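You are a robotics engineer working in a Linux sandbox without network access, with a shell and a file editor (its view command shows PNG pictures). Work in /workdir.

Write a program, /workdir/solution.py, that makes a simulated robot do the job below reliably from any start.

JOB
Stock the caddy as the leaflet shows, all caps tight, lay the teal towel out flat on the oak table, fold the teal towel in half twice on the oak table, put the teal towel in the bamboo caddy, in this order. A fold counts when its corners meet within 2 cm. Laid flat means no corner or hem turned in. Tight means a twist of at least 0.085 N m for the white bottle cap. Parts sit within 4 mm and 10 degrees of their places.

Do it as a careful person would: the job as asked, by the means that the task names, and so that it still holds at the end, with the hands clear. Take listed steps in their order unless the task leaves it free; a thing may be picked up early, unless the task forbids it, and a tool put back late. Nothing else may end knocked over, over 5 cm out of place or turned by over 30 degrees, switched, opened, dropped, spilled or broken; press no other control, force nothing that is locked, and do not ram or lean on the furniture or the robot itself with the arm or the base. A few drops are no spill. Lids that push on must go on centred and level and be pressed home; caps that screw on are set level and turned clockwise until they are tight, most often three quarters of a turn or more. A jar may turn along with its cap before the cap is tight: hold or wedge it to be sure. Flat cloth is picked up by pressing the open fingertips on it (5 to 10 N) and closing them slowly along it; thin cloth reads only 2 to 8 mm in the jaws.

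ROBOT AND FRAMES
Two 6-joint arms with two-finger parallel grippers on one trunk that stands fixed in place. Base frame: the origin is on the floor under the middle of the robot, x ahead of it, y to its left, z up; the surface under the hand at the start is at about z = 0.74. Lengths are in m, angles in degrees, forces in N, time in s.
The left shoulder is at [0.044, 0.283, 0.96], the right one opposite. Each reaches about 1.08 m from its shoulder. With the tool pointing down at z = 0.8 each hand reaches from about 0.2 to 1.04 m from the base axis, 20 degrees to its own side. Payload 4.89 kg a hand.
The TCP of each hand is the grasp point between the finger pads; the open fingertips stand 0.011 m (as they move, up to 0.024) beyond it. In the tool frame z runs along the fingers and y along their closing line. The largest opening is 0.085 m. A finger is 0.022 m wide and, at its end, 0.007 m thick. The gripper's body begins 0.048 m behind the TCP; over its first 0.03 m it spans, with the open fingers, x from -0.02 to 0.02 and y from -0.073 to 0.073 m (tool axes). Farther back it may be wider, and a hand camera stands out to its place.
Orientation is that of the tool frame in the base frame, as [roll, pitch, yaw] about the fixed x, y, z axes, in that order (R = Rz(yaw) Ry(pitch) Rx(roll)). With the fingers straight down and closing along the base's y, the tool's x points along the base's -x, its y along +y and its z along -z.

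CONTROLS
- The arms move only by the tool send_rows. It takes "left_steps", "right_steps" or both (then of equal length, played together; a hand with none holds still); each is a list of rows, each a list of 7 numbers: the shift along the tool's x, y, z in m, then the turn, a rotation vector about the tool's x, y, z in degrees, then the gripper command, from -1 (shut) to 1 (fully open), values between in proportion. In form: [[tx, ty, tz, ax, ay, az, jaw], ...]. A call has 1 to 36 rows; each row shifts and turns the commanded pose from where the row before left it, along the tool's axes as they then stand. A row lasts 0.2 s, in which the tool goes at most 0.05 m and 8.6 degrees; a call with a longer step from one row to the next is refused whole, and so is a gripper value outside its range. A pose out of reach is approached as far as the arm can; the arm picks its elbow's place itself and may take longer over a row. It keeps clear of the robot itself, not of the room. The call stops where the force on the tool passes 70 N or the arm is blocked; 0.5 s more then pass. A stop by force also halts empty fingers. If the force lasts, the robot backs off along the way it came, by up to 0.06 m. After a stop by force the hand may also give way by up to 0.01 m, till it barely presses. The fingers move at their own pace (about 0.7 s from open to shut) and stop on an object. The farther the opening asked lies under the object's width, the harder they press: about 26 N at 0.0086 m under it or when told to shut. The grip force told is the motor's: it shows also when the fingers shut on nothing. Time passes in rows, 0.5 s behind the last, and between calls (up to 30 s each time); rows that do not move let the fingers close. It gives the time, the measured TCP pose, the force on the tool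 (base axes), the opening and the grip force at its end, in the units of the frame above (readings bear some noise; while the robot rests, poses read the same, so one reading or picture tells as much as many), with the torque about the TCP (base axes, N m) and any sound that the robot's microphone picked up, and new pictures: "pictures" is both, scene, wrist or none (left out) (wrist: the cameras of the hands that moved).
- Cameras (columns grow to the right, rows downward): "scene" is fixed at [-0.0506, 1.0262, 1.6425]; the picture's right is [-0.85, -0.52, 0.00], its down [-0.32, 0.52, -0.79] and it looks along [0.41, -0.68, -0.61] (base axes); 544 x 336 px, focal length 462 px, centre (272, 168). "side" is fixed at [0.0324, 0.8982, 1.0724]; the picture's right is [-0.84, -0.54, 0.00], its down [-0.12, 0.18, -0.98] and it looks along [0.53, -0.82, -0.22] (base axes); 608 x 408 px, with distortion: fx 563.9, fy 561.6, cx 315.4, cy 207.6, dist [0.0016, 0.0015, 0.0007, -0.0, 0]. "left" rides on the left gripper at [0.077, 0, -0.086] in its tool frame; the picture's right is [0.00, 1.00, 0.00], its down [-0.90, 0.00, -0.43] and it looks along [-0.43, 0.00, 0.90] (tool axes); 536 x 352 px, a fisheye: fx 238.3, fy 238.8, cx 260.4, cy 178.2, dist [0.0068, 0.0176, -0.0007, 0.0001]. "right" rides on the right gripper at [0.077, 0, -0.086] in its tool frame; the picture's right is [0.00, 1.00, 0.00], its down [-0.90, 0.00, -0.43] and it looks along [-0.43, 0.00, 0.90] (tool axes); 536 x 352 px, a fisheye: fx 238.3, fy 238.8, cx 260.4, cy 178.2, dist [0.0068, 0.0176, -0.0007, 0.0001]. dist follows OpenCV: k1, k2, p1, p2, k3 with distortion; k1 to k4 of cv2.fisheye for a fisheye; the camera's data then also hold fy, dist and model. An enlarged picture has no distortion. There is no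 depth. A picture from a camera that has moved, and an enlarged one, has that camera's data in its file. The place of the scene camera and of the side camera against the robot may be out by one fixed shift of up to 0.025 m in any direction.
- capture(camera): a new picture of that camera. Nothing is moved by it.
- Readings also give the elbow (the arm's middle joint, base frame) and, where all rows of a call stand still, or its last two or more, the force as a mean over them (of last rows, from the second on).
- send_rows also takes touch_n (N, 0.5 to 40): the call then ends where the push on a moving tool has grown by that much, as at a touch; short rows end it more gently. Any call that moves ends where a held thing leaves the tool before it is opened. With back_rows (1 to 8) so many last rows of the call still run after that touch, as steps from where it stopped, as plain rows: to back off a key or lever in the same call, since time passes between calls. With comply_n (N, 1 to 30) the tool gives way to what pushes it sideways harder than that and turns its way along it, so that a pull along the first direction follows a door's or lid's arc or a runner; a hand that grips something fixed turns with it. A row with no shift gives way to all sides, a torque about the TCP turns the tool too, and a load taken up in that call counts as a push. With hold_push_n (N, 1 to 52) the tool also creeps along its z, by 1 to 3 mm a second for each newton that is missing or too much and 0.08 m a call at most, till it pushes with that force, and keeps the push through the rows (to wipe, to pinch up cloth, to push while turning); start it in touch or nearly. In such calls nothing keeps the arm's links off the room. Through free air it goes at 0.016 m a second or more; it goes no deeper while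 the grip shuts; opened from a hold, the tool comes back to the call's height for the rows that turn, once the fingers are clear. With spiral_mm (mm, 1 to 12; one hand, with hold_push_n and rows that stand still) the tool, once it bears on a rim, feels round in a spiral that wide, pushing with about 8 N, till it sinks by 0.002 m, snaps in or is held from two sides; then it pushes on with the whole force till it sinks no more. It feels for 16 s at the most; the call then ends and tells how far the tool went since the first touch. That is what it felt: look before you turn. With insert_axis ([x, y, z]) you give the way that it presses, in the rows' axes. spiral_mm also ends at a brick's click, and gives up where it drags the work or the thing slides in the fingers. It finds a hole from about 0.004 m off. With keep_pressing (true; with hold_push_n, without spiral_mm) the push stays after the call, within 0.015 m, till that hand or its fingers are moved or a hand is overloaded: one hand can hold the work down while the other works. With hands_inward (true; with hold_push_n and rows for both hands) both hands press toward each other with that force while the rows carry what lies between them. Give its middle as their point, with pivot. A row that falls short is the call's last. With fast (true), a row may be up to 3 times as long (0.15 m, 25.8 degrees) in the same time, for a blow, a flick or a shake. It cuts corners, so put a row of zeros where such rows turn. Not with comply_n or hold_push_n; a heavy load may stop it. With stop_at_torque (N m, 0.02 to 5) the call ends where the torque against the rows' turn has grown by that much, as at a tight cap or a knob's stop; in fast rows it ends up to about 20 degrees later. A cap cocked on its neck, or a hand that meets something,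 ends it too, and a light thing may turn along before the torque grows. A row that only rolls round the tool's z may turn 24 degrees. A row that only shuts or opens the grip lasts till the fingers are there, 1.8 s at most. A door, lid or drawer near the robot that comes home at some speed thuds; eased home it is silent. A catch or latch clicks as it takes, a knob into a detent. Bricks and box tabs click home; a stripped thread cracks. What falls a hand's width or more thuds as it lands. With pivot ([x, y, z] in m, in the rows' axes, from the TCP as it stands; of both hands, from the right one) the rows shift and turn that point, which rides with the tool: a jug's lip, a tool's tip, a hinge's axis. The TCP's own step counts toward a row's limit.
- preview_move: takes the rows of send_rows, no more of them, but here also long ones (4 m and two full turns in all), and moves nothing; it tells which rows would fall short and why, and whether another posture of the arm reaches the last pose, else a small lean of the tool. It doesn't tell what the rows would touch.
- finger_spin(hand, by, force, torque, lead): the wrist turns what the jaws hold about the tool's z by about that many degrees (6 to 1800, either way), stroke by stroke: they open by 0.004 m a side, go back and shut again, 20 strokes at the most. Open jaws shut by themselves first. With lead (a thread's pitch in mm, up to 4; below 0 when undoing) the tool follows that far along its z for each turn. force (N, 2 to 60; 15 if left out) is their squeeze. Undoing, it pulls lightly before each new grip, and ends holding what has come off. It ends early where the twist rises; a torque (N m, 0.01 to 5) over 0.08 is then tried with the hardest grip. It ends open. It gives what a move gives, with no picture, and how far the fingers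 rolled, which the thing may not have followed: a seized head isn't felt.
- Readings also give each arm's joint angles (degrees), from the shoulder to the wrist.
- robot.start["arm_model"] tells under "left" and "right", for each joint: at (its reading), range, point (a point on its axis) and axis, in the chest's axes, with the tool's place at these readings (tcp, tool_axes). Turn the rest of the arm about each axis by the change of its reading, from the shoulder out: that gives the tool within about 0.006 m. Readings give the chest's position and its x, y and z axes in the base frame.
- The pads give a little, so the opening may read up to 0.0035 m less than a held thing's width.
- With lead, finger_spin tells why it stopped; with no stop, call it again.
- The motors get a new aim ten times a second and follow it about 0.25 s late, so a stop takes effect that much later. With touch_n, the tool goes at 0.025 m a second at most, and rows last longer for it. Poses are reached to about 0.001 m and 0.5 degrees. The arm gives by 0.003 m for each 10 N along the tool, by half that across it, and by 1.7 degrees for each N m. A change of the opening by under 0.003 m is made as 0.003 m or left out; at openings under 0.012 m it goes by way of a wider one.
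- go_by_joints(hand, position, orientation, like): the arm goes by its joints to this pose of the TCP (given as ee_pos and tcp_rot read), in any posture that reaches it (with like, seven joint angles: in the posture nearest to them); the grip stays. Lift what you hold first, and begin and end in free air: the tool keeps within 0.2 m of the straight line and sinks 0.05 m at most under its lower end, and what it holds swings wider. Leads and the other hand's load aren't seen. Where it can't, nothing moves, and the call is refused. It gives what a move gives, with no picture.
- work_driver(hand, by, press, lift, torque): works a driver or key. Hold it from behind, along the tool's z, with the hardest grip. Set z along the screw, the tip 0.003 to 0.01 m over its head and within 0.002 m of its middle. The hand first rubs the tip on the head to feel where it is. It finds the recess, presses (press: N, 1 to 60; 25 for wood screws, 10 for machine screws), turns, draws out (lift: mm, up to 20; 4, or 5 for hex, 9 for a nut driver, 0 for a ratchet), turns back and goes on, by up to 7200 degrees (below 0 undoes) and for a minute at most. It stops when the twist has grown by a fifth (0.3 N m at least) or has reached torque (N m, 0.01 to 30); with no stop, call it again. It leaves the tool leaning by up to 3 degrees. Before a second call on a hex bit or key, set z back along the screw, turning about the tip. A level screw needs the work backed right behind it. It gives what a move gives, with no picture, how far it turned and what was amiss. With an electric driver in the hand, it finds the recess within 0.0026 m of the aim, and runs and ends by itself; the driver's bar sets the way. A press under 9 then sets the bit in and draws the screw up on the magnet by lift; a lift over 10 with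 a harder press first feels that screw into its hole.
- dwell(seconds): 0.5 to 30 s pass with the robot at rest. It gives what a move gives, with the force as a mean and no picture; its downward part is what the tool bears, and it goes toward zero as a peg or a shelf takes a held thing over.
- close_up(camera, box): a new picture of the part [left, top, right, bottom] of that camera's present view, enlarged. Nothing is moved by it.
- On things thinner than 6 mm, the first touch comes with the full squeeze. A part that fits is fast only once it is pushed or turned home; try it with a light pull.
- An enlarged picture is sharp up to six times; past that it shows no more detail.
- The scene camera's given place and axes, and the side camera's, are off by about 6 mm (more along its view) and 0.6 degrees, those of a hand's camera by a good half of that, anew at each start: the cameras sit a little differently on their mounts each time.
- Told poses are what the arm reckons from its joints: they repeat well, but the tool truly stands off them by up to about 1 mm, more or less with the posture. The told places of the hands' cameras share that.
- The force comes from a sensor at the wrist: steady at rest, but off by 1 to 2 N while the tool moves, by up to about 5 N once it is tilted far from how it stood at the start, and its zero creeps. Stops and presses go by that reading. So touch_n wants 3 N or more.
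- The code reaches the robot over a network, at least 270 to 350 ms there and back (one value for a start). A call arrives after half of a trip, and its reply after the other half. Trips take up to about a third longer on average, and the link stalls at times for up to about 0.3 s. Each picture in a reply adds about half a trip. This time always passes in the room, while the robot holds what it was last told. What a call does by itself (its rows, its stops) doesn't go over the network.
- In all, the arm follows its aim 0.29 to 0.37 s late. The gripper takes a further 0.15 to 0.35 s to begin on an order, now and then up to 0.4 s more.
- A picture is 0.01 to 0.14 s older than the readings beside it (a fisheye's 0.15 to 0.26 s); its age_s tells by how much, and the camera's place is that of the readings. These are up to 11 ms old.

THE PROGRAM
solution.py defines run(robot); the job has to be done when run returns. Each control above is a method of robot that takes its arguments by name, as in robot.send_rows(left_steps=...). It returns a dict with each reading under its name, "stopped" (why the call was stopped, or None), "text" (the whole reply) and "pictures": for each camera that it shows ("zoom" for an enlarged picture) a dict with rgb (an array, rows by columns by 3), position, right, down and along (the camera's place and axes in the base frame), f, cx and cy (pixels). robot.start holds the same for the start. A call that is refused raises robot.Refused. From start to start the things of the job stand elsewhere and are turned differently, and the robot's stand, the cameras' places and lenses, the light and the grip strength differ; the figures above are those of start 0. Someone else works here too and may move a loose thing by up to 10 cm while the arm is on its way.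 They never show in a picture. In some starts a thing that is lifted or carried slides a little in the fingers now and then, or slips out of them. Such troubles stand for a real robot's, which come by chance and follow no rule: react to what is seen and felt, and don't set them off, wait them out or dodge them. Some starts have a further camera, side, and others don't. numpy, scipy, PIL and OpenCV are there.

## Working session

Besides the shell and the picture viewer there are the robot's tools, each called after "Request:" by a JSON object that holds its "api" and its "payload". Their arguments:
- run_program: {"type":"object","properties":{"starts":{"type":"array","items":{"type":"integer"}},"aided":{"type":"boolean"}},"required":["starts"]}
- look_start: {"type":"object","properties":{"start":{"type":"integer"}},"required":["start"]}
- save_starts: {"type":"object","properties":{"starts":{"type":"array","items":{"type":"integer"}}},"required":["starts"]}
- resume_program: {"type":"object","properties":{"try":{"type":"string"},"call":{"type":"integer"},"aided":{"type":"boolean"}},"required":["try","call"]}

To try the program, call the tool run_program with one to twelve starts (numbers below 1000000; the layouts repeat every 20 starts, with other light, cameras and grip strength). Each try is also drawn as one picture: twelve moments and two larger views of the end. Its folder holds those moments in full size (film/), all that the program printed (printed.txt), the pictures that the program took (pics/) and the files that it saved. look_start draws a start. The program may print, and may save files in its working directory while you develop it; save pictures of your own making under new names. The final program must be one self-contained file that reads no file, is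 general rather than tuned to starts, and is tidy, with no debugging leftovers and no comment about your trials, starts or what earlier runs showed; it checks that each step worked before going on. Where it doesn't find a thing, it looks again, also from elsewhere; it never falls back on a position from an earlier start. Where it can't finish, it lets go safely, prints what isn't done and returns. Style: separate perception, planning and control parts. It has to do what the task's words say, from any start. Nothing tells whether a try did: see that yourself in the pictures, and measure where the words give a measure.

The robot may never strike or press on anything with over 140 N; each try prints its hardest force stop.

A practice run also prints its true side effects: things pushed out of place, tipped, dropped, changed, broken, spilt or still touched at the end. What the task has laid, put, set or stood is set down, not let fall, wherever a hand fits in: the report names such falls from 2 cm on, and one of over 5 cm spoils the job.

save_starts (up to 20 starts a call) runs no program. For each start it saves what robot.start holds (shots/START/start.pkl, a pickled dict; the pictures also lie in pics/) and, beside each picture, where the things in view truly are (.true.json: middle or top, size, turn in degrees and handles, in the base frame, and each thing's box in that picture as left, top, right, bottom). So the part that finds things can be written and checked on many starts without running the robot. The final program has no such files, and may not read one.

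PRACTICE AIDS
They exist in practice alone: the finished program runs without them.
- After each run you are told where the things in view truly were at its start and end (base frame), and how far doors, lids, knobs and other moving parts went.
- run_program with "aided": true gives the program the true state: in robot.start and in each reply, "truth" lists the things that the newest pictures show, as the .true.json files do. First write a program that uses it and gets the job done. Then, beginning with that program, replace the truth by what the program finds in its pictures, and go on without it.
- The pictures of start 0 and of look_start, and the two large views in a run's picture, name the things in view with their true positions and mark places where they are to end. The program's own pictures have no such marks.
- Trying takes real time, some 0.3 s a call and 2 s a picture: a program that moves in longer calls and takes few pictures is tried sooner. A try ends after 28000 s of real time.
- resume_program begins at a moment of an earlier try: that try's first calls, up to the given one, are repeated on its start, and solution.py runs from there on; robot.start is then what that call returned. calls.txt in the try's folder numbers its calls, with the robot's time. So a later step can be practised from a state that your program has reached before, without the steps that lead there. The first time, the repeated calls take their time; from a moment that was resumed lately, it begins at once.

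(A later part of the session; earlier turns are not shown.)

Request:
{"api": "run_program", "payload": {"starts": [120,121,123,124,126,130,131,132,134,136,137,139], "aided": true}}

```text
start 120: the program ran to its end; ended at 604 s after 275 calls; force stops 0; side effects: none; picture: runs/060_start120/film.png
truly, at the start (base frame, m): micellar water bottle middle [0.655, 0.315, 0.791], turned -21.0 degrees; cotton pad jar middle [0.704, 0.429, 0.773], turned -92.0 degrees; face brush middle [0.652, 0.24, 0.787], turned -131.0 degrees; white bottle cap middle [0.651, 0.1, 0.749], turned -39.0 degrees; bamboo jar lid middle [0.537, 0.36, 0.747], turned -105.0 degrees; brush cover middle [0.341, 0.321, 0.753], turned -180.0 degrees; teal towel middle [0.502, -0.344, 0.758], its own corners [[0.534, -0.282, 0.743], [0.533, -0.4, 0.743], [0.441, -0.49, 0.743], [0.466, -0.247, 0.743]], 40% lying open; oak table top [0.588, 0.03, 0.74], turned -90.0 degrees; bamboo caddy top [0.388, 0.175, 0.75], turned -90.0 degrees; dust cover middle [0.553, 0.545, 0.745], turned -90.0 degrees; leaflet middle [0.807, 0.152, 0.873], turned -89.0 degrees; purple colour pan middle [0.473, 0.545, 0.745], turned -90.0 degrees; dust cover middle [0.553, 0.62, 0.745], turned -90.0 degrees; leaflet middle [0.727, 0.71, 0.873], turned -90.0 degrees; bamboo caddy middle [0.428, 0.175, 0.756], turned -90.0 degrees; pink colour pan middle [0.473, 0.62, 0.745], turned -90.0 degrees
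truly, at the end (base frame, m): micellar water bottle middle [0.532, 0.24, 0.801], turned -8.0 degrees; cotton pad jar middle [0.533, 0.174, 0.783], turned -62.0 degrees; face brush middle [0.533, 0.104, 0.797], turned 176.0 degrees; white bottle cap middle [0.532, 0.24, 0.849], turned 34.0 degrees; bamboo jar lid middle [0.533, 0.174, 0.815], turned -14.0 degrees; brush cover middle [0.533, 0.104, 0.839], turned 97.0 degrees; teal towel middle [0.388, 0.185, 0.762], its own corners [[0.317, 0.244, 0.774], [0.316, 0.262, 0.768], [0.317, 0.26, 0.759], [0.325, 0.252, 0.754]], 27% lying open; oak table top [0.588, 0.03, 0.74], turned -90.0 degrees; bamboo caddy top [0.388, 0.175, 0.75], turned -90.0 degrees; hair claw middle [0.468, -0.63, 0.792], turned -20.0 degrees; purple colour pan middle [0.473, 0.545, 0.745], turned -90.0 degrees; orange colour pan middle [0.393, 0.545, 0.745], turned -90.0 degrees; cream pot middle [0.358, -0.64, 0.785], turned -90.0 degrees; dust cover middle [0.553, 0.545, 0.745], turned -90.0 degrees; dust cover middle [0.318, 0.545, 0.745], turned -90.0 degrees; pink colour pan middle [0.473, 0.62, 0.745], turned -90.0 degrees
setback: the caddy is not in view
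done

start 121: the program ran to its end; ended at 580 s after 251 calls; force stops 0; side effects: none; picture: runs/060_start121/film.png
truly, at the start (base frame, m): micellar water bottle middle [0.674, 0.394, 0.791], turned 44.0 degrees; cotton pad jar middle [0.508, 0.339, 0.773], turned -162.0 degrees; face brush middle [0.599, 0.128, 0.787], turned 10.0 degrees; white bottle cap middle [0.445, 0.274, 0.749], turned 81.0 degrees; bamboo jar lid middle [0.63, 0.015, 0.747], turned -172.0 degrees; brush cover middle [0.594, 0.261, 0.753], turned -71.0 degrees; teal towel middle [0.587, -0.405, 0.758], its own corners [[0.606, -0.329, 0.743], [0.616, -0.456, 0.743], [0.547, -0.552, 0.77], [0.553, -0.312, 0.743]], 37% lying open; oak table top [0.588, -0.02, 0.74], turned -90.0 degrees; bamboo caddy top [0.367, 0.104, 0.75], turned -86.0 degrees; leaflet middle [0.812, 0.083, 0.873], turned -90.0 degrees; bamboo caddy middle [0.407, 0.106, 0.756], turned -86.0 degrees
truly, at the end (base frame, m): micellar water bottle middle [0.509, 0.18, 0.801], turned -131.0 degrees; cotton pad jar middle [0.513, 0.114, 0.783], turned 113.0 degrees; face brush middle [0.518, 0.043, 0.797], turned 14.0 degrees; white bottle cap middle [0.509, 0.18, 0.849], turned -135.0 degrees; bamboo jar lid middle [0.513, 0.114, 0.815], turned 80.0 degrees; brush cover middle [0.518, 0.043, 0.839], turned -68.0 degrees; teal towel middle [0.373, 0.101, 0.765], its own corners [[0.301, 0.157, 0.753], [0.298, 0.163, 0.769], [0.298, 0.174, 0.76], [0.305, 0.164, 0.757]], 25% lying open; oak table top [0.588, -0.02, 0.74], turned -90.0 degrees; bamboo caddy top [0.367, 0.104, 0.75], turned -86.0 degrees; purple colour pan middle [0.473, 0.495, 0.745], turned -90.0 degrees; orange colour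 pan middle [0.393, 0.495, 0.745], turned -90.0 degrees; dust cover middle [0.553, 0.495, 0.745], turned -90.0 degrees; pink colour pan middle [0.473, 0.57, 0.745], turned -90.0 degrees; dust cover middle [0.318, 0.495, 0.745], turned -90.0 degrees; red colour pan middle [0.393, 0.57, 0.745], turned -90.0 degrees; hair claw middle [0.468, -0.68, 0.792], turned -20.0 degrees
done

start 123: the program ran to its end; ended at 547 s after 238 calls; force stops 0; side effects: none; picture: runs/060_start123/film.png
truly, at the start (base frame, m): micellar water bottle middle [0.475, 0.453, 0.791], turned 126.0 degrees; cotton pad jar middle [0.624, 0.426, 0.773], turned -106.0 degrees; face brush middle [0.73, 0.29, 0.787], turned -58.0 degrees; white bottle cap middle [0.554, 0.438, 0.749], turned 43.0 degrees; bamboo jar lid middle [0.716, 0.421, 0.747], turned -23.0 degrees; brush cover middle [0.73, 0.145, 0.753], turned -118.0 degrees; teal towel middle [0.629, -0.336, 0.759], its own corners [[0.657, -0.256, 0.743], [0.651, -0.38, 0.743], [0.59, -0.483, 0.765], [0.593, -0.241, 0.743]], 36% lying open; oak table top [0.688, 0.08, 0.74], turned -90.0 degrees; bamboo caddy top [0.488, 0.225, 0.75], turned -90.0 degrees; bamboo caddy middle [0.528, 0.225, 0.756], turned -90.0 degrees; orange colour pan middle [0.493, 0.595, 0.745], turned -90.0 degrees; purple colour pan middle [0.573, 0.595, 0.745], turned -90.0 degrees; dust cover middle [0.418, 0.595, 0.745], turned -90.0 degrees; dust cover middle [0.653, 0.595, 0.745], turned -90.0 degrees; red colour pan middle [0.493, 0.67, 0.745], turned -90.0 degrees; pink colour pan middle [0.573, 0.67, 0.745], turned -90.0 degrees
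truly, at the end (base frame, m): micellar water bottle middle [0.634, 0.291, 0.801], turned -1.0 degrees; cotton pad jar middle [0.633, 0.225, 0.783], turned -16.0 degrees; face brush middle [0.634, 0.156, 0.797], turned -58.0 degrees; white bottle cap middle [0.634, 0.291, 0.849], turned -162.0 degrees; bamboo jar lid middle [0.633, 0.225, 0.815], turned 68.0 degrees; brush cover middle [0.634, 0.156, 0.839], turned -156.0 degrees; teal towel middle [0.488, 0.228, 0.762], its own corners [[0.422, 0.295, 0.753], [0.415, 0.288, 0.771], [0.414, 0.301, 0.764], [0.413, 0.297, 0.759]], 26% lying open; oak table top [0.688, 0.08, 0.74], turned -90.0 degrees; bamboo caddy top [0.488, 0.225, 0.75], turned -90.0 degrees; cream pot middle [0.458, -0.59, 0.785], turned -90.0 degrees; hair claw middle [0.568, -0.58, 0.792], turned -20.0 degrees; folded blue shorts middle [0.519, -0.645, 0.764], turned -89.0 degrees; orange colour pan middle [0.493, 0.595, 0.745], turned -90.0 degrees; dust cover middle [0.418, 0.595, 0.745], turned -90.0 degrees; folded purple shorts middle [0.511, -0.648, 0.748], turned -91.0 degrees; bamboo caddy middle [0.528, 0.225, 0.756], turned -90.0 degrees
done

start 124: the program ran to its end; ended at 626 s after 280 calls; force stops 0; side effects: none; picture: runs/060_start124/film.png
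truly, at the start (base frame, m): micellar water bottle middle [0.486, 0.394, 0.791], turned 164.0 degrees; cotton pad jar middle [0.496, 0.274, 0.773], turned -118.0 degrees; face brush middle [0.57, 0.281, 0.787], turned 118.0 degrees; white bottle cap middle [0.371, 0.277, 0.749], turned 45.0 degrees; bamboo jar lid middle [0.586, 0.38, 0.747], turned -142.0 degrees; brush cover middle [0.674, 0.131, 0.753], turned -154.0 degrees; teal towel middle [0.573, -0.402, 0.759], its own corners [[0.589, -0.326, 0.743], [0.619, -0.45, 0.743], [0.558, -0.569, 0.745], [0.522, -0.328, 0.743]], 40% lying open; oak table top [0.638, -0.02, 0.74], turned -90.0 degrees; bamboo caddy top [0.5, 0.017, 0.75], turned -6.0 degrees; bamboo caddy middle [0.504, 0.057, 0.756], turned -6.0 degrees; leaflet middle [0.844, 0.08, 0.873], turned -86.0 degrees; purple colour pan middle [0.523, 0.495, 0.745], turned -90.0 degrees; dust cover middle [0.603, 0.495, 0.745], turned -90.0 degrees; orange colour pan middle [0.443, 0.495, 0.745], turned -90.0 degrees; dust cover middle [0.368, 0.495, 0.745], turned -90.0 degrees
truly, at the end (base frame, m): micellar water bottle middle [0.45, 0.168, 0.801], turned 55.0 degrees; cotton pad jar middle [0.514, 0.162, 0.783], turned -124.0 degrees; face brush middle [0.584, 0.156, 0.797], turned 112.0 degrees; white bottle cap middle [0.45, 0.168, 0.849], turned 116.0 degrees; bamboo jar lid middle [0.514, 0.162, 0.815], turned -147.0 degrees; brush cover middle [0.584, 0.156, 0.839], turned 171.0 degrees; teal towel middle [0.459, -0.319, 0.746], its own corners [[0.389, -0.175, 0.743], [0.389, -0.472, 0.743], [0.394, -0.467, 0.751], [0.39, -0.169, 0.748]], 52% lying open; oak table top [0.638, -0.02, 0.74], turned -90.0 degrees; bamboo caddy top [0.5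, 0.017, 0.75], turned -6.0 degrees; hair claw middle [0.518, -0.68, 0.792], turned -20.0 degrees; bamboo caddy middle [0.505, 0.057, 0.756], turned -6.0 degrees; yellow dish middle [0.673, -0.67, 0.751], turned -90.0 degrees; cream pot middle [0.408, -0.69, 0.785], turned -90.0 degrees; folded blue shorts middle [0.469, -0.745, 0.764], turned -89.0 degrees; folded purple shorts middle [0.462, -0.748, 0.748], turned -91.0 degrees; leaflet middle [0.844, 0.08, 0.873], turned -86.0 degrees
setback: a pose was out of reach
setback: a pose was out of reach
setback: a pose was out of reach
setback: a pose was out of reach
not done: lay the towel flat, fold it twice and put it in the caddy (a pose was out of reach)
setback: a pose was out of reach

start 126: the program ran to its end; ended at 463 s after 211 calls; force stops 0; side effects: none; picture: runs/060_start126/film.png
truly, at the start (base frame, m): micellar water bottle middle [0.606, 0.348, 0.791], turned -39.0 degrees; cotton pad jar middle [0.464, 0.365, 0.773], turned 171.0 degrees; face brush middle [0.625, 0.256, 0.787], turned 60.0 degrees; white bottle cap middle [0.576, 0.431, 0.749], turned -61.0 degrees; bamboo jar lid middle [0.339, 0.449, 0.747], turned 106.0 degrees; brush cover middle [0.624, 0.157, 0.753], turned -166.0 degrees; teal towel middle [0.564, -0.401, 0.76], its own corners [[0.588, -0.311, 0.745], [0.612, -0.447, 0.743], [0.567, -0.538, 0.784], [0.474, -0.309, 0.743]], 39% lying open; oak table top [0.588, 0.03, 0.74], turned -90.0 degrees; bamboo caddy top [0.388, 0.175, 0.75], turned -90.0 degrees; leaflet middle [0.784, 0.086, 0.873], turned -93.0 degrees; dust cover middle [0.553, 0.545, 0.745], turned -90.0 degrees; bamboo caddy middle [0.428, 0.175, 0.756], turned -90.0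 degrees; purple colour pan middle [0.473, 0.545, 0.745], turned -90.0 degrees; dust cover middle [0.553, 0.62, 0.745], turned -90.0 degrees; leaflet middle [0.727, 0.71, 0.873], turned -90.0 degrees
truly, at the end (base frame, m): micellar water bottle middle [0.532, 0.242, 0.801], turned 6.0 degrees; cotton pad jar middle [0.534, 0.176, 0.783], turned 81.0 degrees; face brush middle [0.533, 0.106, 0.797], turned 90.0 degrees; white bottle cap middle [0.532, 0.242, 0.849], turned 75.0 degrees; bamboo jar lid middle [0.534, 0.176, 0.815], turned 11.0 degrees; brush cover middle [0.533, 0.106, 0.839], turned -158.0 degrees; teal towel middle [0.467, -0.305, 0.746], its own corners [[0.405, -0.162, 0.743], [0.402, -0.455, 0.743], [0.395, -0.452, 0.749], [0.396, -0.154, 0.755]], 52% lying open; oak table top [0.588, 0.03, 0.74], turned -90.0 degrees; bamboo caddy top [0.388, 0.175, 0.75], turned -90.0 degrees; hair claw middle [0.468, -0.63, 0.792], turned -20.0 degrees; yellow dish middle [0.623, -0.62, 0.751], turned -90.0 degrees; cream pot middle [0.358, -0.64, 0.785], turned -90.0 degrees; folded blue shorts middle [0.419, -0.695, 0.764], turned -89.0 degrees; folded purple shorts middle [0.411, -0.698, 0.748], turned -91.0 degrees; leaflet middle [0.784, 0.086, 0.873], turned -93.0 degrees; pink shorts middle [0.802, -0.659, 0.776], its own corners (two of the hem, then the upper outer ends) [[0.756, -0.649, 0.744], [0.765, -0.779, 0.744], [0.87, -0.778, 0.748], [0.895, -0.629, 0.745]], the middle of its top edge [0.822, -0.735, 0.744], 18% lying open
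setback: a pose was out of reach
setback: a pose was out of reach
setback: a pose was out of reach
setback: a pose was out of reach
not done: lay the towel flat, fold it twice and put it in the caddy (a pose was out of reach)
setback: a pose was out of reach

start 130: the program ran to its end; ended at 542 s after 235 calls; force stops 0; side effects: none; picture: runs/060_start130/film.png
truly, at the start (base frame, m): micellar water bottle middle [0.477, 0.394, 0.791], turned -102.0 degrees; cotton pad jar middle [0.715, -0.066, 0.773], turned -40.0 degrees; face brush middle [0.787, 0.24, 0.787], turned 161.0 degrees; white bottle cap middle [0.631, 0.264, 0.749], turned 10.0 degrees; bamboo jar lid middle [0.547, 0.319, 0.747], turned -6.0 degrees; brush cover middle [0.766, 0.177, 0.753], turned -117.0 degrees; teal towel middle [0.674, -0.472, 0.761], its own corners [[0.691, -0.408, 0.743], [0.709, -0.527, 0.743], [0.641, -0.581, 0.796], [0.631, -0.369, 0.743]], 35% lying open; oak table top [0.738, -0.02, 0.74], turned -90.0 degrees; bamboo caddy top [0.538, 0.125, 0.75], turned -90.0 degrees; bamboo caddy middle [0.578, 0.125, 0.756], turned -90.0 degrees; purple colour pan middle [0.623, 0.495, 0.745], turned -90.0 degrees; dust cover middle [0.703, 0.495, 0.745], turned -90.0 degrees; orange colour pan middle [0.543, 0.495, 0.745], turned -90.0 degrees; leaflet middle [0.953, 0.094, 0.873], turned -93.0 degrees; dust cover middle [0.468, 0.495, 0.745], turned -90.0 degrees; pink colour pan middle [0.623, 0.57, 0.745], turned -90.0 degrees
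truly, at the end (base frame, m): micellar water bottle middle [0.685, 0.192, 0.801], turned 150.0 degrees; cotton pad jar middle [0.684, 0.126, 0.783], turned -129.0 degrees; face brush middle [0.683, 0.056, 0.797], turned 161.0 degrees; white bottle cap middle [0.685, 0.192, 0.849], turned -97.0 degrees; bamboo jar lid middle [0.684, 0.126, 0.815], turned -97.0 degrees; brush cover middle [0.683, 0.056, 0.839], turned -154.0 degrees; teal towel middle [0.545, -0.212, 0.746], its own corners [[0.474, -0.065, 0.744], [0.475, -0.363, 0.744], [0.483, -0.359, 0.75], [0.478, -0.063, 0.748]], 52% lying open; oak table top [0.738, -0.02, 0.74], turned -90.0 degrees; bamboo caddy top [0.538, 0.125, 0.75], turned -90.0 degrees; bamboo caddy middle [0.578, 0.125, 0.756], turned -90.0 degrees; leaflet middle [0.953, 0.094, 0.873], turned -93.0 degrees; hair claw middle [0.618, -0.68, 0.792], turned -20.0 degrees; yellow dish middle [0.773, -0.67, 0.751], turned -90.0 degrees; cream pot middle [0.508, -0.69, 0.785], turned -90.0 degrees; folded purple shorts middle [0.562, -0.748, 0.748], turned -91.0 degrees; folded blue shorts middle [0.569, -0.745, 0.764], turned -89.0 degrees
setback: a pose was out of reach
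setback: a pose was out of reach
setback: a pose was out of reach
setback: a pose was out of reach
not done: lay the towel flat, fold it twice and put it in the caddy (a pose was out of reach)
setback: a pose was out of reach

start 131: the program ran to its end; ended at 445 s after 209 calls; force stops 0; side effects: none; picture: runs/060_start131/film.png
truly, at the start (base frame, m): micellar water bottle middle [0.474, 0.37, 0.791], turned 86.0 degrees; cotton pad jar middle [0.372, 0.32, 0.773], turned -80.0 degrees; face brush middle [0.755, 0.229, 0.787], turned 85.0 degrees; white bottle cap middle [0.563, 0.289, 0.749], turned 32.0 degrees; bamboo jar lid middle [0.717, 0.291, 0.747], turned -88.0 degrees; brush cover middle [0.752, -0.004, 0.753], turned 151.0 degrees; teal towel middle [0.633, -0.411, 0.758], its own corners [[0.645, -0.332, 0.743], [0.68, -0.452, 0.742], [0.623, -0.578, 0.744], [0.536, -0.317, 0.743]], 41% lying open; oak table top [0.688, -0.02, 0.74], turned -90.0 degrees; bamboo caddy top [0.488, 0.125, 0.75], turned -90.0 degrees; bamboo caddy middle [0.528, 0.125, 0.756], turned -90.0 degrees; leaflet middle [0.916, 0.098, 0.873], turned -90.0 degrees; hair claw middle [0.568, -0.68, 0.792], turned -20.0 degrees; yellow dish middle [0.723, -0.67, 0.751], turned -90.0 degrees; dust cover middle [0.653, 0.495, 0.745], turned -90.0 degrees; purple colour pan middle [0.573, 0.495, 0.745], turned -90.0 degrees; orange colour pan middle [0.493, 0.495, 0.745], turned -90.0 degrees
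truly, at the end (base frame, m): micellar water bottle middle [0.635, 0.191, 0.801], turned -93.0 degrees; cotton pad jar middle [0.633, 0.126, 0.783], turned -162.0 degrees; face brush middle [0.634, 0.055, 0.797], turned 84.0 degrees; white bottle cap middle [0.635, 0.191, 0.849], turned 129.0 degrees; bamboo jar lid middle [0.633, 0.126, 0.815], turned -178.0 degrees; brush cover middle [0.634, 0.055, 0.839], turned 150.0 degrees; teal towel middle [0.52, -0.25, 0.746], its own corners [[0.451, -0.109, 0.743], [0.451, -0.402, 0.743], [0.458, -0.396, 0.749], [0.451, -0.1, 0.752]], 51% lying open; oak table top [0.688, -0.02, 0.74], turned -90.0 degrees; bamboo caddy top [0.488, 0.125, 0.75], turned -90.0 degrees; bamboo caddy middle [0.528, 0.125, 0.756], turned -90.0 degrees; hair claw middle [0.568, -0.68, 0.792], turned -20.0 degrees; yellow dish middle [0.723, -0.67, 0.751], turned -90.0 degrees; cream pot middle [0.458, -0.69, 0.785], turned -90.0 degrees; leaflet middle [0.916, 0.098, 0.873], turned -90.0 degrees; folded blue shorts middle [0.519, -0.745, 0.764], turned -89.0 degrees; folded purple shorts middle [0.512, -0.748, 0.748], turned -91.0 degrees
setback: a pose was out of reach
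setback: a pose was out of reach
setback: a pose was out of reach
setback: a pose was out of reach
not done: lay the towel flat, fold it twice and put it in the caddy (a pose was out of reach)
setback: a pose was out of reach

start 132: the program ran to its end; ended at 600 s after 267 calls; force stops 0; side effects: none; picture: runs/060_start132/film.png
truly, at the start (base frame, m): micellar water bottle middle [0.43, 0.517, 0.791], turned 133.0 degrees; cotton pad jar middle [0.286, 0.494, 0.773], turned 103.0 degrees; face brush middle [0.353, 0.486, 0.787], turned -170.0 degrees; white bottle cap middle [0.605, 0.467, 0.749], turned -53.0 degrees; bamboo jar lid middle [0.601, 0.276, 0.747], turned 114.0 degrees; brush cover middle [0.508, 0.451, 0.753], turned -149.0 degrees; teal towel middle [0.49, -0.3, 0.758], its own corners [[0.51, -0.215, 0.743], [0.539, -0.342, 0.742], [0.477, -0.433, 0.785], [0.399, -0.198, 0.743]], 40% lying open; oak table top [0.538, 0.13, 0.74], turned -90.0 degrees; bamboo caddy top [0.338, 0.275, 0.75], turned -90.0 degrees; dust cover middle [0.503, 0.645, 0.745], turned -90.0 degrees; purple colour pan middle [0.423, 0.645, 0.745], turned -90.0 degrees; dust cover middle [0.503, 0.72, 0.745], turned -90.0 degrees; orange colour pan middle [0.343, 0.645, 0.745], turned -90.0 degrees; pink colour pan middle [0.423, 0.72, 0.745], turned -90.0 degrees; bamboo caddy middle [0.378, 0.275, 0.756], turned -90.0 degrees; leaflet middle [0.767, 0.247, 0.873], turned -87.0 degrees
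truly, at the end (base frame, m): micellar water bottle middle [0.481, 0.342, 0.801], turned -135.0 degrees; cotton pad jar middle [0.482, 0.276, 0.783], turned 175.0 degrees; face brush middle [0.484, 0.206, 0.797], turned -172.0 degrees; white bottle cap middle [0.605, 0.467, 0.749], turned -53.0 degrees; bamboo jar lid middle [0.601, 0.276, 0.747], turned 114.0 degrees; brush cover middle [0.55, 0.123, 0.753], turned 14.0 degrees; teal towel middle [0.49, -0.3, 0.758], its own corners [[0.51, -0.215, 0.743], [0.539, -0.342, 0.742], [0.477, -0.433, 0.785], [0.399, -0.198, 0.743]], 40% lying open; oak table top [0.538, 0.13, 0.74], turned -90.0 degrees; bamboo caddy top [0.338, 0.275, 0.75], turned -90.0 degrees; hair claw middle [0.418, -0.53, 0.792], turned -20.0 degrees; cream pot middle [0.308, -0.54, 0.785], turned -90.0 degrees; folded blue shorts middle [0.369, -0.595, 0.764], turned -89.0 degrees; bamboo caddy middle [0.378, 0.275, 0.756], turned -90.0 degrees; yellow dish middle [0.573, -0.52, 0.751], turned -90.0 degrees; folded purple shorts middle [0.361, -0.598, 0.748], turned -91.0 degrees; purple colour pan middle [0.423, 0.645, 0.745], turned -90.0 degrees
setback: the caddy did not stay in its place
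setback: the cover did not go onto its body
setback: the cover did not go onto its body
setback: the cover did not go onto its body
setback: the cover did not go onto its body
setback: the cover was not found
setback: the cover was not found
not done: stock the caddy; lay the towel flat, fold it twice and put it in the caddy (the cover was not found)

start 134: the program ran to its end; ended at 536 s after 214 calls; force stops 0; side effects: none; picture: runs/060_start134/film.png
truly, at the start (base frame, m): micellar water bottle middle [0.379, 0.349, 0.791], turned 95.0 degrees; cotton pad jar middle [0.282, 0.269, 0.773], turned 152.0 degrees; face brush middle [0.611, 0.207, 0.787], turned -147.0 degrees; white bottle cap middle [0.292, 0.395, 0.749], turned 94.0 degrees; bamboo jar lid middle [0.508, 0.289, 0.747], turned 109.0 degrees; brush cover middle [0.609, 0.079, 0.753], turned -39.0 degrees; teal towel middle [0.465, -0.381, 0.759], its own corners [[0.486, -0.31, 0.743], [0.504, -0.431, 0.743], [0.421, -0.526, 0.744], [0.418, -0.265, 0.743]], 38% lying open; oak table top [0.538, -0.02, 0.74], turned -90.0 degrees; bamboo caddy top [0.431, 0.007, 0.75], turned 16.0 degrees; leaflet middle [0.767, 0.12, 0.873], turned -90.0 degrees; yellow dish middle [0.573, -0.67, 0.751], turned -90.0 degrees; pink shorts middle [0.752, -0.709, 0.776], its own corners (two of the hem, then the upper outer ends) [[0.707, -0.698, 0.744], [0.716, -0.829, 0.744], [0.82, -0.827, 0.748], [0.845, -0.679, 0.745]], the middle of its top edge [0.772, -0.785, 0.744], 18% lying open; bamboo caddy middle [0.42, 0.046, 0.756], turned 16.0 degrees; laundry basket middle [0.758, -0.73, 0.782], turned -90.0 degrees
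truly, at the end (base frame, m): micellar water bottle middle [0.327, 0.128, 0.801], turned 112.0 degrees; cotton pad jar middle [0.392, 0.147, 0.783], turned -138.0 degrees; face brush middle [0.458, 0.166, 0.797], turned -133.0 degrees; white bottle cap middle [0.292, 0.395, 0.749], turned 94.0 degrees; bamboo jar lid middle [0.508, 0.289, 0.747], turned 109.0 degrees; brush cover middle [0.547, 0.182, 0.753], turned 51.0 degrees; teal towel middle [0.465, -0.381, 0.759], its own corners [[0.486, -0.31, 0.743], [0.504, -0.431, 0.743], [0.421, -0.526, 0.744], [0.418, -0.265, 0.743]], 38% lying open; oak table top [0.538, -0.02, 0.74], turned -90.0 degrees; bamboo caddy top [0.43, 0.006, 0.75], turned 16.0 degrees; purple colour pan middle [0.423, 0.495, 0.745], turned -90.0 degrees; dust cover middle [0.503, 0.495, 0.745], turned -90.0 degrees; orange colour pan middle [0.343, 0.495, 0.745], turned -90.0 degrees; pink colour pan middle [0.423, 0.57, 0.745], turned -90.0 degrees; dust cover middle [0.503, 0.57, 0.745], turned -90.0 degrees; hair claw middle [0.418, -0.68, 0.792], turned -20.0 degrees; red colour pan middle [0.343, 0.57, 0.745], turned -90.0 degrees
setback: the cover did not go onto its body
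setback: the cover did not go onto its body
setback: the cover did not go onto its body
setback: the cover did not go onto its body
setback: the cover did not go onto its body
setback: the cover did not go onto its body
not done: stock the caddy; lay the towel flat, fold it twice and put it in the caddy (the cover did not go onto its body)

start 136: the program ran to its end; ended at 843 s after 516 calls; force stops 0; side effects: none; picture: runs/060_start136/film.png
truly, at the start (base frame, m): micellar water bottle middle [0.365, 0.393, 0.791], turned -43.0 degrees; cotton pad jar middle [0.574, 0.368, 0.773], turned 98.0 degrees; face brush middle [0.553, 0.283, 0.787], turned -174.0 degrees; white bottle cap middle [0.444, 0.284, 0.749], turned 5.0 degrees; bamboo jar lid middle [0.628, 0.152, 0.747], turned 105.0 degrees; brush cover middle [0.468, 0.335, 0.753], turned -158.0 degrees; teal towel middle [0.568, -0.451, 0.758], its own corners [[0.582, -0.362, 0.743], [0.615, -0.49, 0.742], [0.572, -0.587, 0.782], [0.477, -0.356, 0.743]], 39% lying open; oak table top [0.588, -0.02, 0.74], turned -90.0 degrees; bamboo caddy top [0.388, 0.125, 0.75], turned -90.0 degrees; bamboo caddy middle [0.428, 0.125, 0.756], turned -90.0 degrees; dust cover middle [0.553, 0.495, 0.745], turned -90.0 degrees; purple colour pan middle [0.473, 0.495, 0.745], turned -90.0 degrees; orange colour pan middle [0.393, 0.495, 0.745], turned -90.0 degrees; leaflet middle [0.811, 0.065, 0.873], turned -92.0 degrees; dust cover middle [0.553, 0.57, 0.745], turned -90.0 degrees; pink colour pan middle [0.473, 0.57, 0.745], turned -90.0 degrees
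truly, at the end (base frame, m): micellar water bottle middle [0.532, 0.192, 0.801], turned -133.0 degrees; cotton pad jar middle [0.532, 0.125, 0.783], turned 8.0 degrees; face brush middle [0.533, 0.056, 0.797], turned -175.0 degrees; white bottle cap middle [0.444, 0.284, 0.749], turned 5.0 degrees; bamboo jar lid middle [0.628, 0.152, 0.747], turned 105.0 degrees; brush cover middle [0.533, 0.056, 0.839], turned 172.0 degrees; teal towel middle [0.568, -0.451, 0.758], its own corners [[0.582, -0.362, 0.743], [0.615, -0.49, 0.742], [0.572, -0.587, 0.782], [0.477, -0.356, 0.743]], 39% lying open; oak table top [0.588, -0.02, 0.74], turned -90.0 degrees; bamboo caddy top [0.388, 0.125, 0.75], turned -90.0 degrees; purple colour pan middle [0.473, 0.495, 0.745], turned -90.0 degrees; orange colour pan middle [0.393, 0.495, 0.745], turned -90.0 degrees; dust cover middle [0.553, 0.495, 0.745], turned -90.0 degrees; pink colour pan middle [0.473, 0.57, 0.745], turned -90.0 degrees; dust cover middle [0.318, 0.495, 0.745], turned -90.0 degrees; red colour pan middle [0.393, 0.57, 0.745], turned -90.0 degrees; hair claw middle [0.468, -0.68, 0.792], turned -20.0 degrees
setback: the lid did not stay in its place
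setback: the lid did not stay in its place
setback: the lid did not stay in its place
setback: the lid did not stay in its place
setback: the lid did not stay in its place
setback: the lid did not stay in its place
not done: stock the caddy; lay the towel flat, fold it twice and put it in the caddy (the lid did not stay in its place)

start 137: the program ran to its end; ended at 499 s after 236 calls; force stops 0; side effects: none; picture: runs/060_start137/film.png
truly, at the start (base frame, m): micellar water bottle middle [0.257, 0.282, 0.791], turned 112.0 degrees; cotton pad jar middle [0.365, 0.334, 0.773], turned 167.0 degrees; face brush middle [0.621, 0.024, 0.787], turned -167.0 degrees; white bottle cap middle [0.614, 0.223, 0.749], turned 100.0 degrees; bamboo jar lid middle [0.606, 0.364, 0.747], turned 9.0 degrees; brush cover middle [0.612, 0.088, 0.753], turned -84.0 degrees; teal towel middle [0.463, -0.459, 0.759], its own corners [[0.498, -0.397, 0.743], [0.488, -0.521, 0.742], [0.44, -0.585, 0.776], [0.422, -0.372, 0.743]], 38% lying open; oak table top [0.538, -0.02, 0.74], turned -90.0 degrees; bamboo caddy top [0.433, 0.008, 0.75], turned 9.0 degrees; leaflet middle [0.767, 0.12, 0.873], turned -90.0 degrees; bamboo caddy middle [0.427, 0.047, 0.756], turned 9.0 degrees
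truly, at the end (base frame, m): micellar water bottle middle [0.348, 0.141, 0.801], turned 124.0 degrees; cotton pad jar middle [0.411, 0.15, 0.783], turned 176.0 degrees; face brush middle [0.482, 0.161, 0.797], turned -159.0 degrees; white bottle cap middle [0.348, 0.141, 0.849], turned -114.0 degrees; bamboo jar lid middle [0.411, 0.15, 0.815], turned 20.0 degrees; brush cover middle [0.482, 0.161, 0.839], turned -75.0 degrees; teal towel middle [0.454, -0.325, 0.746], its own corners [[0.386, -0.178, 0.743], [0.382, -0.475, 0.743], [0.389, -0.47, 0.75], [0.388, -0.173, 0.748]], 52% lying open; oak table top [0.538, -0.02, 0.74], turned -90.0 degrees; bamboo caddy top [0.433, 0.008, 0.75], turned 9.0 degrees; yellow dish middle [0.573, -0.67, 0.751], turned -90.0 degrees; hair claw middle [0.418, -0.68, 0.792], turned -20.0 degrees; bamboo caddy middle [0.427, 0.047, 0.756], turned 9.0 degrees; pink shorts middle [0.752, -0.709, 0.776], its own corners (two of the hem, then the upper outer ends) [[0.707, -0.698, 0.744], [0.716, -0.829, 0.744], [0.82, -0.827, 0.748], [0.845, -0.679, 0.745]], the middle of its top edge [0.772, -0.785, 0.744], 18% lying open; cream pot middle [0.308, -0.69, 0.785], turned -90.0 degrees; folded blue shorts middle [0.369, -0.745, 0.764], turned -89.0 degrees; folded purple shorts middle [0.362, -0.748, 0.748], turned -91.0 degrees
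setback: a pose was out of reach
setback: a pose was out of reach
setback: a pose was out of reach
setback: a pose was out of reach
not done: lay the towel flat, fold it twice and put it in the caddy (a pose was out of reach)
setback: a pose was out of reach

start 139: the program ran to its end; ended at 515 s after 240 calls; force stops 0; side effects: none; picture: runs/060_start139/film.png
truly, at the start (base frame, m): micellar water bottle middle [0.303, 0.336, 0.791], turned 69.0 degrees; cotton pad jar middle [0.597, 0.365, 0.773], turned 28.0 degrees; face brush middle [0.663, 0.206, 0.787], turned -130.0 degrees; white bottle cap middle [0.346, 0.413, 0.749], turned -25.0 degrees; bamboo jar lid middle [0.473, 0.365, 0.747], turned 118.0 degrees; brush cover middle [0.657, 0.269, 0.753], turned -37.0 degrees; teal towel middle [0.551, -0.383, 0.76], its own corners [[0.572, -0.296, 0.743], [0.595, -0.427, 0.742], [0.55, -0.436, 0.779], [0.476, -0.276, 0.743]], 35% lying open; oak table top [0.588, 0.08, 0.74], turned -90.0 degrees; bamboo caddy top [0.501, 0.099, 0.75], turned 10.0 degrees; leaflet middle [0.817, 0.22, 0.873], turned -90.0 degrees; dust cover middle [0.553, 0.595, 0.745], turned -90.0 degrees; bamboo caddy middle [0.494, 0.138, 0.756], turned 10.0 degrees; purple colour pan middle [0.473, 0.595, 0.745], turned -90.0 degrees; dust cover middle [0.553, 0.67, 0.745], turned -90.0 degrees; orange colour pan middle [0.393, 0.595, 0.745], turned -90.0 degrees; pink colour pan middle [0.473, 0.67, 0.745], turned -90.0 degrees
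truly, at the end (base frame, m): micellar water bottle middle [0.413, 0.23, 0.801], turned 90.0 degrees; cotton pad jar middle [0.477, 0.24, 0.783], turned 16.0 degrees; face brush middle [0.546, 0.252, 0.797], turned -120.0 degrees; white bottle cap middle [0.413, 0.23, 0.849], turned 152.0 degrees; bamboo jar lid middle [0.477, 0.24, 0.815], turned 128.0 degrees; brush cover middle [0.546, 0.252, 0.839], turned 3.0 degrees; teal towel middle [0.497, 0.098, 0.762], its own corners [[0.435, 0.028, 0.753], [0.443, 0.016, 0.77], [0.429, 0.017, 0.764], [0.431, 0.022, 0.758]], 27% lying open; oak table top [0.588, 0.08, 0.74], turned -90.0 degrees; bamboo caddy top [0.501, 0.098, 0.75], turned 10.0 degrees; hair claw middle [0.468, -0.58, 0.792], turned -20.0 degrees; cream pot middle [0.358, -0.59, 0.785], turned -90.0 degrees; folded blue shorts middle [0.419, -0.645, 0.764], turned -89.0 degrees; folded purple shorts middle [0.411, -0.648, 0.748], turned -91.0 degrees; purple colour pan middle [0.473, 0.595, 0.745], turned -90.0 degrees; orange colour pan middle [0.393, 0.595, 0.745], turned -90.0 degrees; dust cover middle [0.553, 0.595, 0.745], turned -90.0 degrees
done
```

```bash
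cd /workdir; for s in 124 126 130 131 137; do echo "--- $s"; awk '/FOLDLEAN/{f=1} f{print; n++} n>13{exit}' runs/060_start$s/log.txt | tail -7 | sed -E 's/ F\[[^]]*\] T[-0-9.]*//g' | cut -c1-200; done
```

```text
--- 124
266 t601 r [ 0.4959 -0.448   0.7683] y105 w0.0045 g20.9  
267 t605 l [ 0.3426 -0.1937  0.9041] y-90 w0.0045 g20.8 r [ 0.3427 -0.446   0.9046] y90 w0.0039 g20.5  
268 t610 l [ 0.5365 -0.1932  0.7759] y-90 w0.0045 g20.1 r [ 0.5374 -0.4462  0.7766] y90 w0.0039 g20.7  
269 t612 l [ 0.5365 -0.1933  0.7758] y-90 w0.0305 g0.0 r [ 0.5374 -0.4463  0.7766] y90 w0.03 g0.1  
270 t613 l [ 0.551  -0.1932  0.7904] y-90 w0.0305 g0.0 r [ 0.5587 -0.4463  0.7979] y90 w0.03 g0.0  
PRINT setback: a pose was out of reach
== recover 
--- 126
199 t446 l [ 0.5469 -0.1792  0.7775] y-90 w0.0039 g25.6 r [ 0.5461 -0.43    0.7755] y90 w0.0039 g25.5  
200 t448 l [ 0.5466 -0.1793  0.7771] y-90 w0.03 g0.0 r [ 0.5465 -0.4299  0.7751] y90 w0.03 g0.0  
201 t449 l [ 0.5624 -0.1788  0.7934] y-90 w0.03 g0.1 r [ 0.5679 -0.4297  0.7964] y90 w0.03 g0.1  
PRINT setback: a pose was out of reach
== recover 
202 t451 l [ 0.5626 -0.179   0.7936] y-90 w0.0402 g0.1 r [ 0.5679 -0.4297  0.7964] y90 w0.0402 g0.0  
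203 t452 l [ 0.5612 -0.1776  0.8318] y-90 w0.0402 g0.0 r [ 0.5678 -0.4296  0.8717] y90 w0.0402 g0.1  
--- 130
222 t521 l [ 0.4272 -0.0839  0.9064] y-90 w0.0039 g38.9 r [ 0.4272 -0.3349  0.9071] y90 w0.0039 g39.0  
223 t526 l [ 0.6221 -0.0848  0.7765] y-90 w0.0039 g38.7 r [ 0.6214 -0.3365  0.7759] y90 w0.0039 g38.8  
224 t528 l [ 0.6221 -0.0848  0.7762] y-90 w0.03 g0.0 r [ 0.6213 -0.3366  0.776 ] y90 w0.03 g0.1  
225 t529 l [ 0.6346 -0.0844  0.7895] y-90 w0.03 g0.1 r [ 0.6428 -0.3364  0.7973] y90 w0.03 g0.1  
PRINT setback: a pose was out of reach
== recover 
226 t530 l [ 0.6345 -0.084   0.7903] y-90 w0.0399 g0.1 r [ 0.6426 -0.3366  0.797 ] y90 w0.0399 g0.1  
--- 131
192 t415 l [ 0.5345 -0.1216  0.7689] y-72 w0.004 g41.1  
193 t418 r [ 0.5491 -0.3679  0.7685] y108 w0.0205 g0.0  
194 t420 r [ 0.5489 -0.3678  0.7685] y108 w0.0036 g40.8  
195 t424 l [ 0.4017 -0.1259  0.901 ] y-90 w0.0036 g40.8 r [ 0.4028 -0.3738  0.9035] y90 w0.0036 g41.1  
196 t425 l [ 0.4017 -0.1257  0.9075] y-90 w0.0036 g40.7 r [ 0.402  -0.3736  0.9063] y90 w0.0036 g40.9  
197 t430 l [ 0.5969 -0.1271  0.7757] y-90 w0.0036 g40.9 r [ 0.598  -0.374   0.7778] y90 w0.0036 g40.8  
198 t432 l [ 0.5969 -0.1262  0.7759] y-90 w0.0295 g0.1 r [ 0.5979 -0.3741  0.7779] y90 w0.0295 g0.1  
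--- 137
224 t482 l [ 0.5317 -0.1991  0.7764] y-90 w0.0042 g24.6 r [ 0.5317 -0.4511  0.7755] y90 w0.0042 g25.0  
225 t484 l [ 0.5313 -0.1984  0.7761] y-90 w0.03 g0.3 r [ 0.5316 -0.4511  0.7755] y90 w0.03 g0.0  
226 t485 l [ 0.5468 -0.1982  0.7919] y-90 w0.03 g0.2 r [ 0.5529 -0.4517  0.797 ] y90 w0.03 g0.1  
PRINT setback: a pose was out of reach
== recover 
227 t487 l [ 0.5466 -0.1981  0.7921] y-90 w0.0399 g0.0 r [ 0.5529 -0.4518  0.797 ] y90 w0.0399 g0.0  
228 t488 l [ 0.5453 -0.1964  0.8313] y-90 w0.0399 g0.0 r [ 0.5526 -0.4515  0.8722] y90 w0.0399 g0.2  
```

```bash
cd /workdir && for s in 132 134; do echo "--- $s"; awk '/== push_on cover/{f=1} f{print; n++} n>42{exit}' runs/060_start$s/log.txt | grep -v "look left" | tail -n +8 | sed -E 's/ T[-0-9.]* w/ w/g' | cut -c1-150; done
```

```text
--- 132
121 t263 l [0.4998 0.4588 0.77  ] y0 F[-0.4, -0.3, 0.8] w0.0268 g44.0  
   CARRY [60, 130, 135, 135, 135, 135, 135]
122 t267 l [0.5199 0.1963 0.9044] y0 F[-0.4, 0.7, 0.6] w0.0268 g43.6  
   SLIDE cover 0.0 true off [-7.5 -0.6 -0.1] 1
   CADDY err [-7.6 -4.4] -0.0 share 0.45 
   CADDY err [-7.8  7.4] -0.0 share 0.71 
   CARRY [149, 149, 149, 149, 149, 149, 149]
124 t271 l [0.5196 0.212  0.9199] y0 F[-0.5, -0.1, 0.5] w0.0268 g44.1  
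   SLIDE cover 0.0 true off [-7.6 -1.   0.4] 0
   CADDY err [-7.6  7.5] -0.1 share 0.74 
   INCADDY brush [0.4752 0.2123 0.75  ] err [-7.8  7.3] like 0.8024352367791376
126 t274 l [0.474  0.2121 0.9195] y0 F[-0.1, -0.2, 0.2] w0.0268 g43.6  
127 t277 l [0.4756 0.2124 0.8728] y0 F[-0.4, -0.2, 1.8] w0.0268 g43.8 touch_n=4 STOP:stopped in row 2 (left hand): the force on the tool changed by as
128 t278 l [0.4753 0.2121 0.8726] y0 F[-0.3, -0.4, 7.9] w0.0268 g43.5 hold_push_n=8 
129 t295 l [0.4744 0.2103 0.872 ] y-1 F[0.0, -0.3, 8.0] w0.0268 g43.9 hold_push_n=8 spiral_mm=3  the left tool went since the first touch: [-0.0006, -
PRINT setback: the cover did not go onto its body
== recover
== set_aside
   CARRY [130, 130, 130, 130, 130, 130, 130]
130 t298 l [0.4757 0.1091 0.8961] y1 F[0.2, -0.4, 0.1] w0.0268 g43.6  
131 t300 l [0.4751 0.1106 0.9006] y-0 F[-0.1, -0.6, -0.1] w0.0268 g43.3  
   SLIDE cover 0.0 true off [-7.2 -0.5  0.1] 0
133 t306 l [0.4737 0.1105 0.7699] y-0 F[-0.4, -0.5, 1.8] w0.0268 g43.7 touch_n=5 
134 t308 l [0.4736 0.1105 0.77  ] y-0 F[-0.5, -0.5, 0.7] w0.0424 g0.0  
135 t310 l [0.4741 0.1104 0.9098] y-0 F[-0.7, -0.3, 0.3] w0.0424 g0.0  
136 t311 l [0.4734 0.1103 0.9303] y-0 F[-0.4, -0.5, 0.2] w0.0424 g0.0  
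== push_on cover
   GRASP (np.float64(0.0), 0)
138 t313 l [0.4747 0.11   0.9196] y0 F[-0.5, 0.0, 0.6] w0.0524 g0.0  
   PART cover [0.4743 0.117  0.74  ] moved 0.0066 err [-7.7  6. ] like 0.7943268618805651
--- 134
103 t216 l [0.5995 0.0841 0.7698] y0 F[-0.4, 0.1, 0.4] w0.0269 g42.2  
   CARRY [15, 34, 53, 72, 91, 110, 129]
104 t220 l [0.4908 0.1767 0.8996] y16 F[0.4, -0.2, -0.5] w0.0269 g43.0  
   SLIDE cover 0.0 true off [-8.5 -2.   0.3] 1
   CADDY err [-9.7  1.5] -0.2 share 0.84 
   INCADDY brush [0.4478 0.166  0.75  ] err [-10.2   3. ] like 0.7284915160918277
106 t223 l [0.4463 0.1655 0.8997] y16 F[0.7, -0.8, -0.2] w0.0269 g43.0  
107 t225 l [0.448  0.1657 0.8718] y16 F[-0.1, -0.2, 1.6] w0.0269 g42.8 touch_n=4 STOP:stopped in row 1 (left hand): the force on the tool changed by a
108 t227 l [0.4478 0.1662 0.8716] y16 F[0.0, -0.7, 7.8] w0.0269 g42.4 hold_push_n=8 
109 t244 l [0.4503 0.1667 0.8717] y15 F[-0.5, -0.4, 7.0] w0.0269 g42.8 hold_push_n=8 spiral_mm=3  the left tool went since the first touch: [0.0026, 0
PRINT setback: the cover did not go onto its body
== recover
== set_aside
   CARRY [130, 130, 130, 130, 130, 130, 130]
110 t248 l [0.5443 0.1919 0.8965] y-73 F[0.3, -0.4, 0.1] w0.0269 g42.2  
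   SLIDE cover 0.0 true off [-2.7  8.4  0.2] 1
112 t255 l [0.545  0.1899 0.7699] y-73 F[-0.4, 0.1, 2.3] w0.0269 g43.3 touch_n=5 
113 t257 l [0.545  0.1899 0.77  ] y-73 F[-0.5, 0.0, 1.1] w0.0428 g0.1  
114 t259 l [0.5446 0.1901 0.9096] y-73 F[-0.2, 0.4, -0.7] w0.0428 g0.0  
115 t260 l [0.5445 0.19   0.9302] y-73 F[-0.4, 0.2, -0.4] w0.0428 g0.0  
== push_on cover
   GRASP (np.float64(-30.0), 0)
117 t263 l [0.5454 0.1891 0.9196] y-30 F[-0.2, -0.5, 0.1] w0.0529 g0.0  
   PART cover [0.5427 0.1892 0.74  ] moved 0.0023 err [-4.3  8.2] like 0.7518837626457612
119 t266 l [0.5428 0.1896 0.8034] y-30 F[0.1, -0.1, 0.2] w0.0529 g0.0  
   PART cover [0.5425 0.1894 0.74  ] moved 0.0003 err [-4.5  8.4] like 0.8777721677504879
121 t269 l [0.5431 0.1897 0.7702] y-30 F[-0.1, 0.2, 0.6] w0.0529 g0.0 touch_n=5 
122 t271 l [0.543  0.1897 0.7702] y-30 F[-0.1, 0.2, 0.9] w0.0272 g43.0  
   CARRY [15, 34, 53, 72, 91, 110, 129]
123 t274 l [0.4914 0.1782 0.8992] y16 F[-0.2, -0.1, 0.0] w0.0272 g42.7  
```

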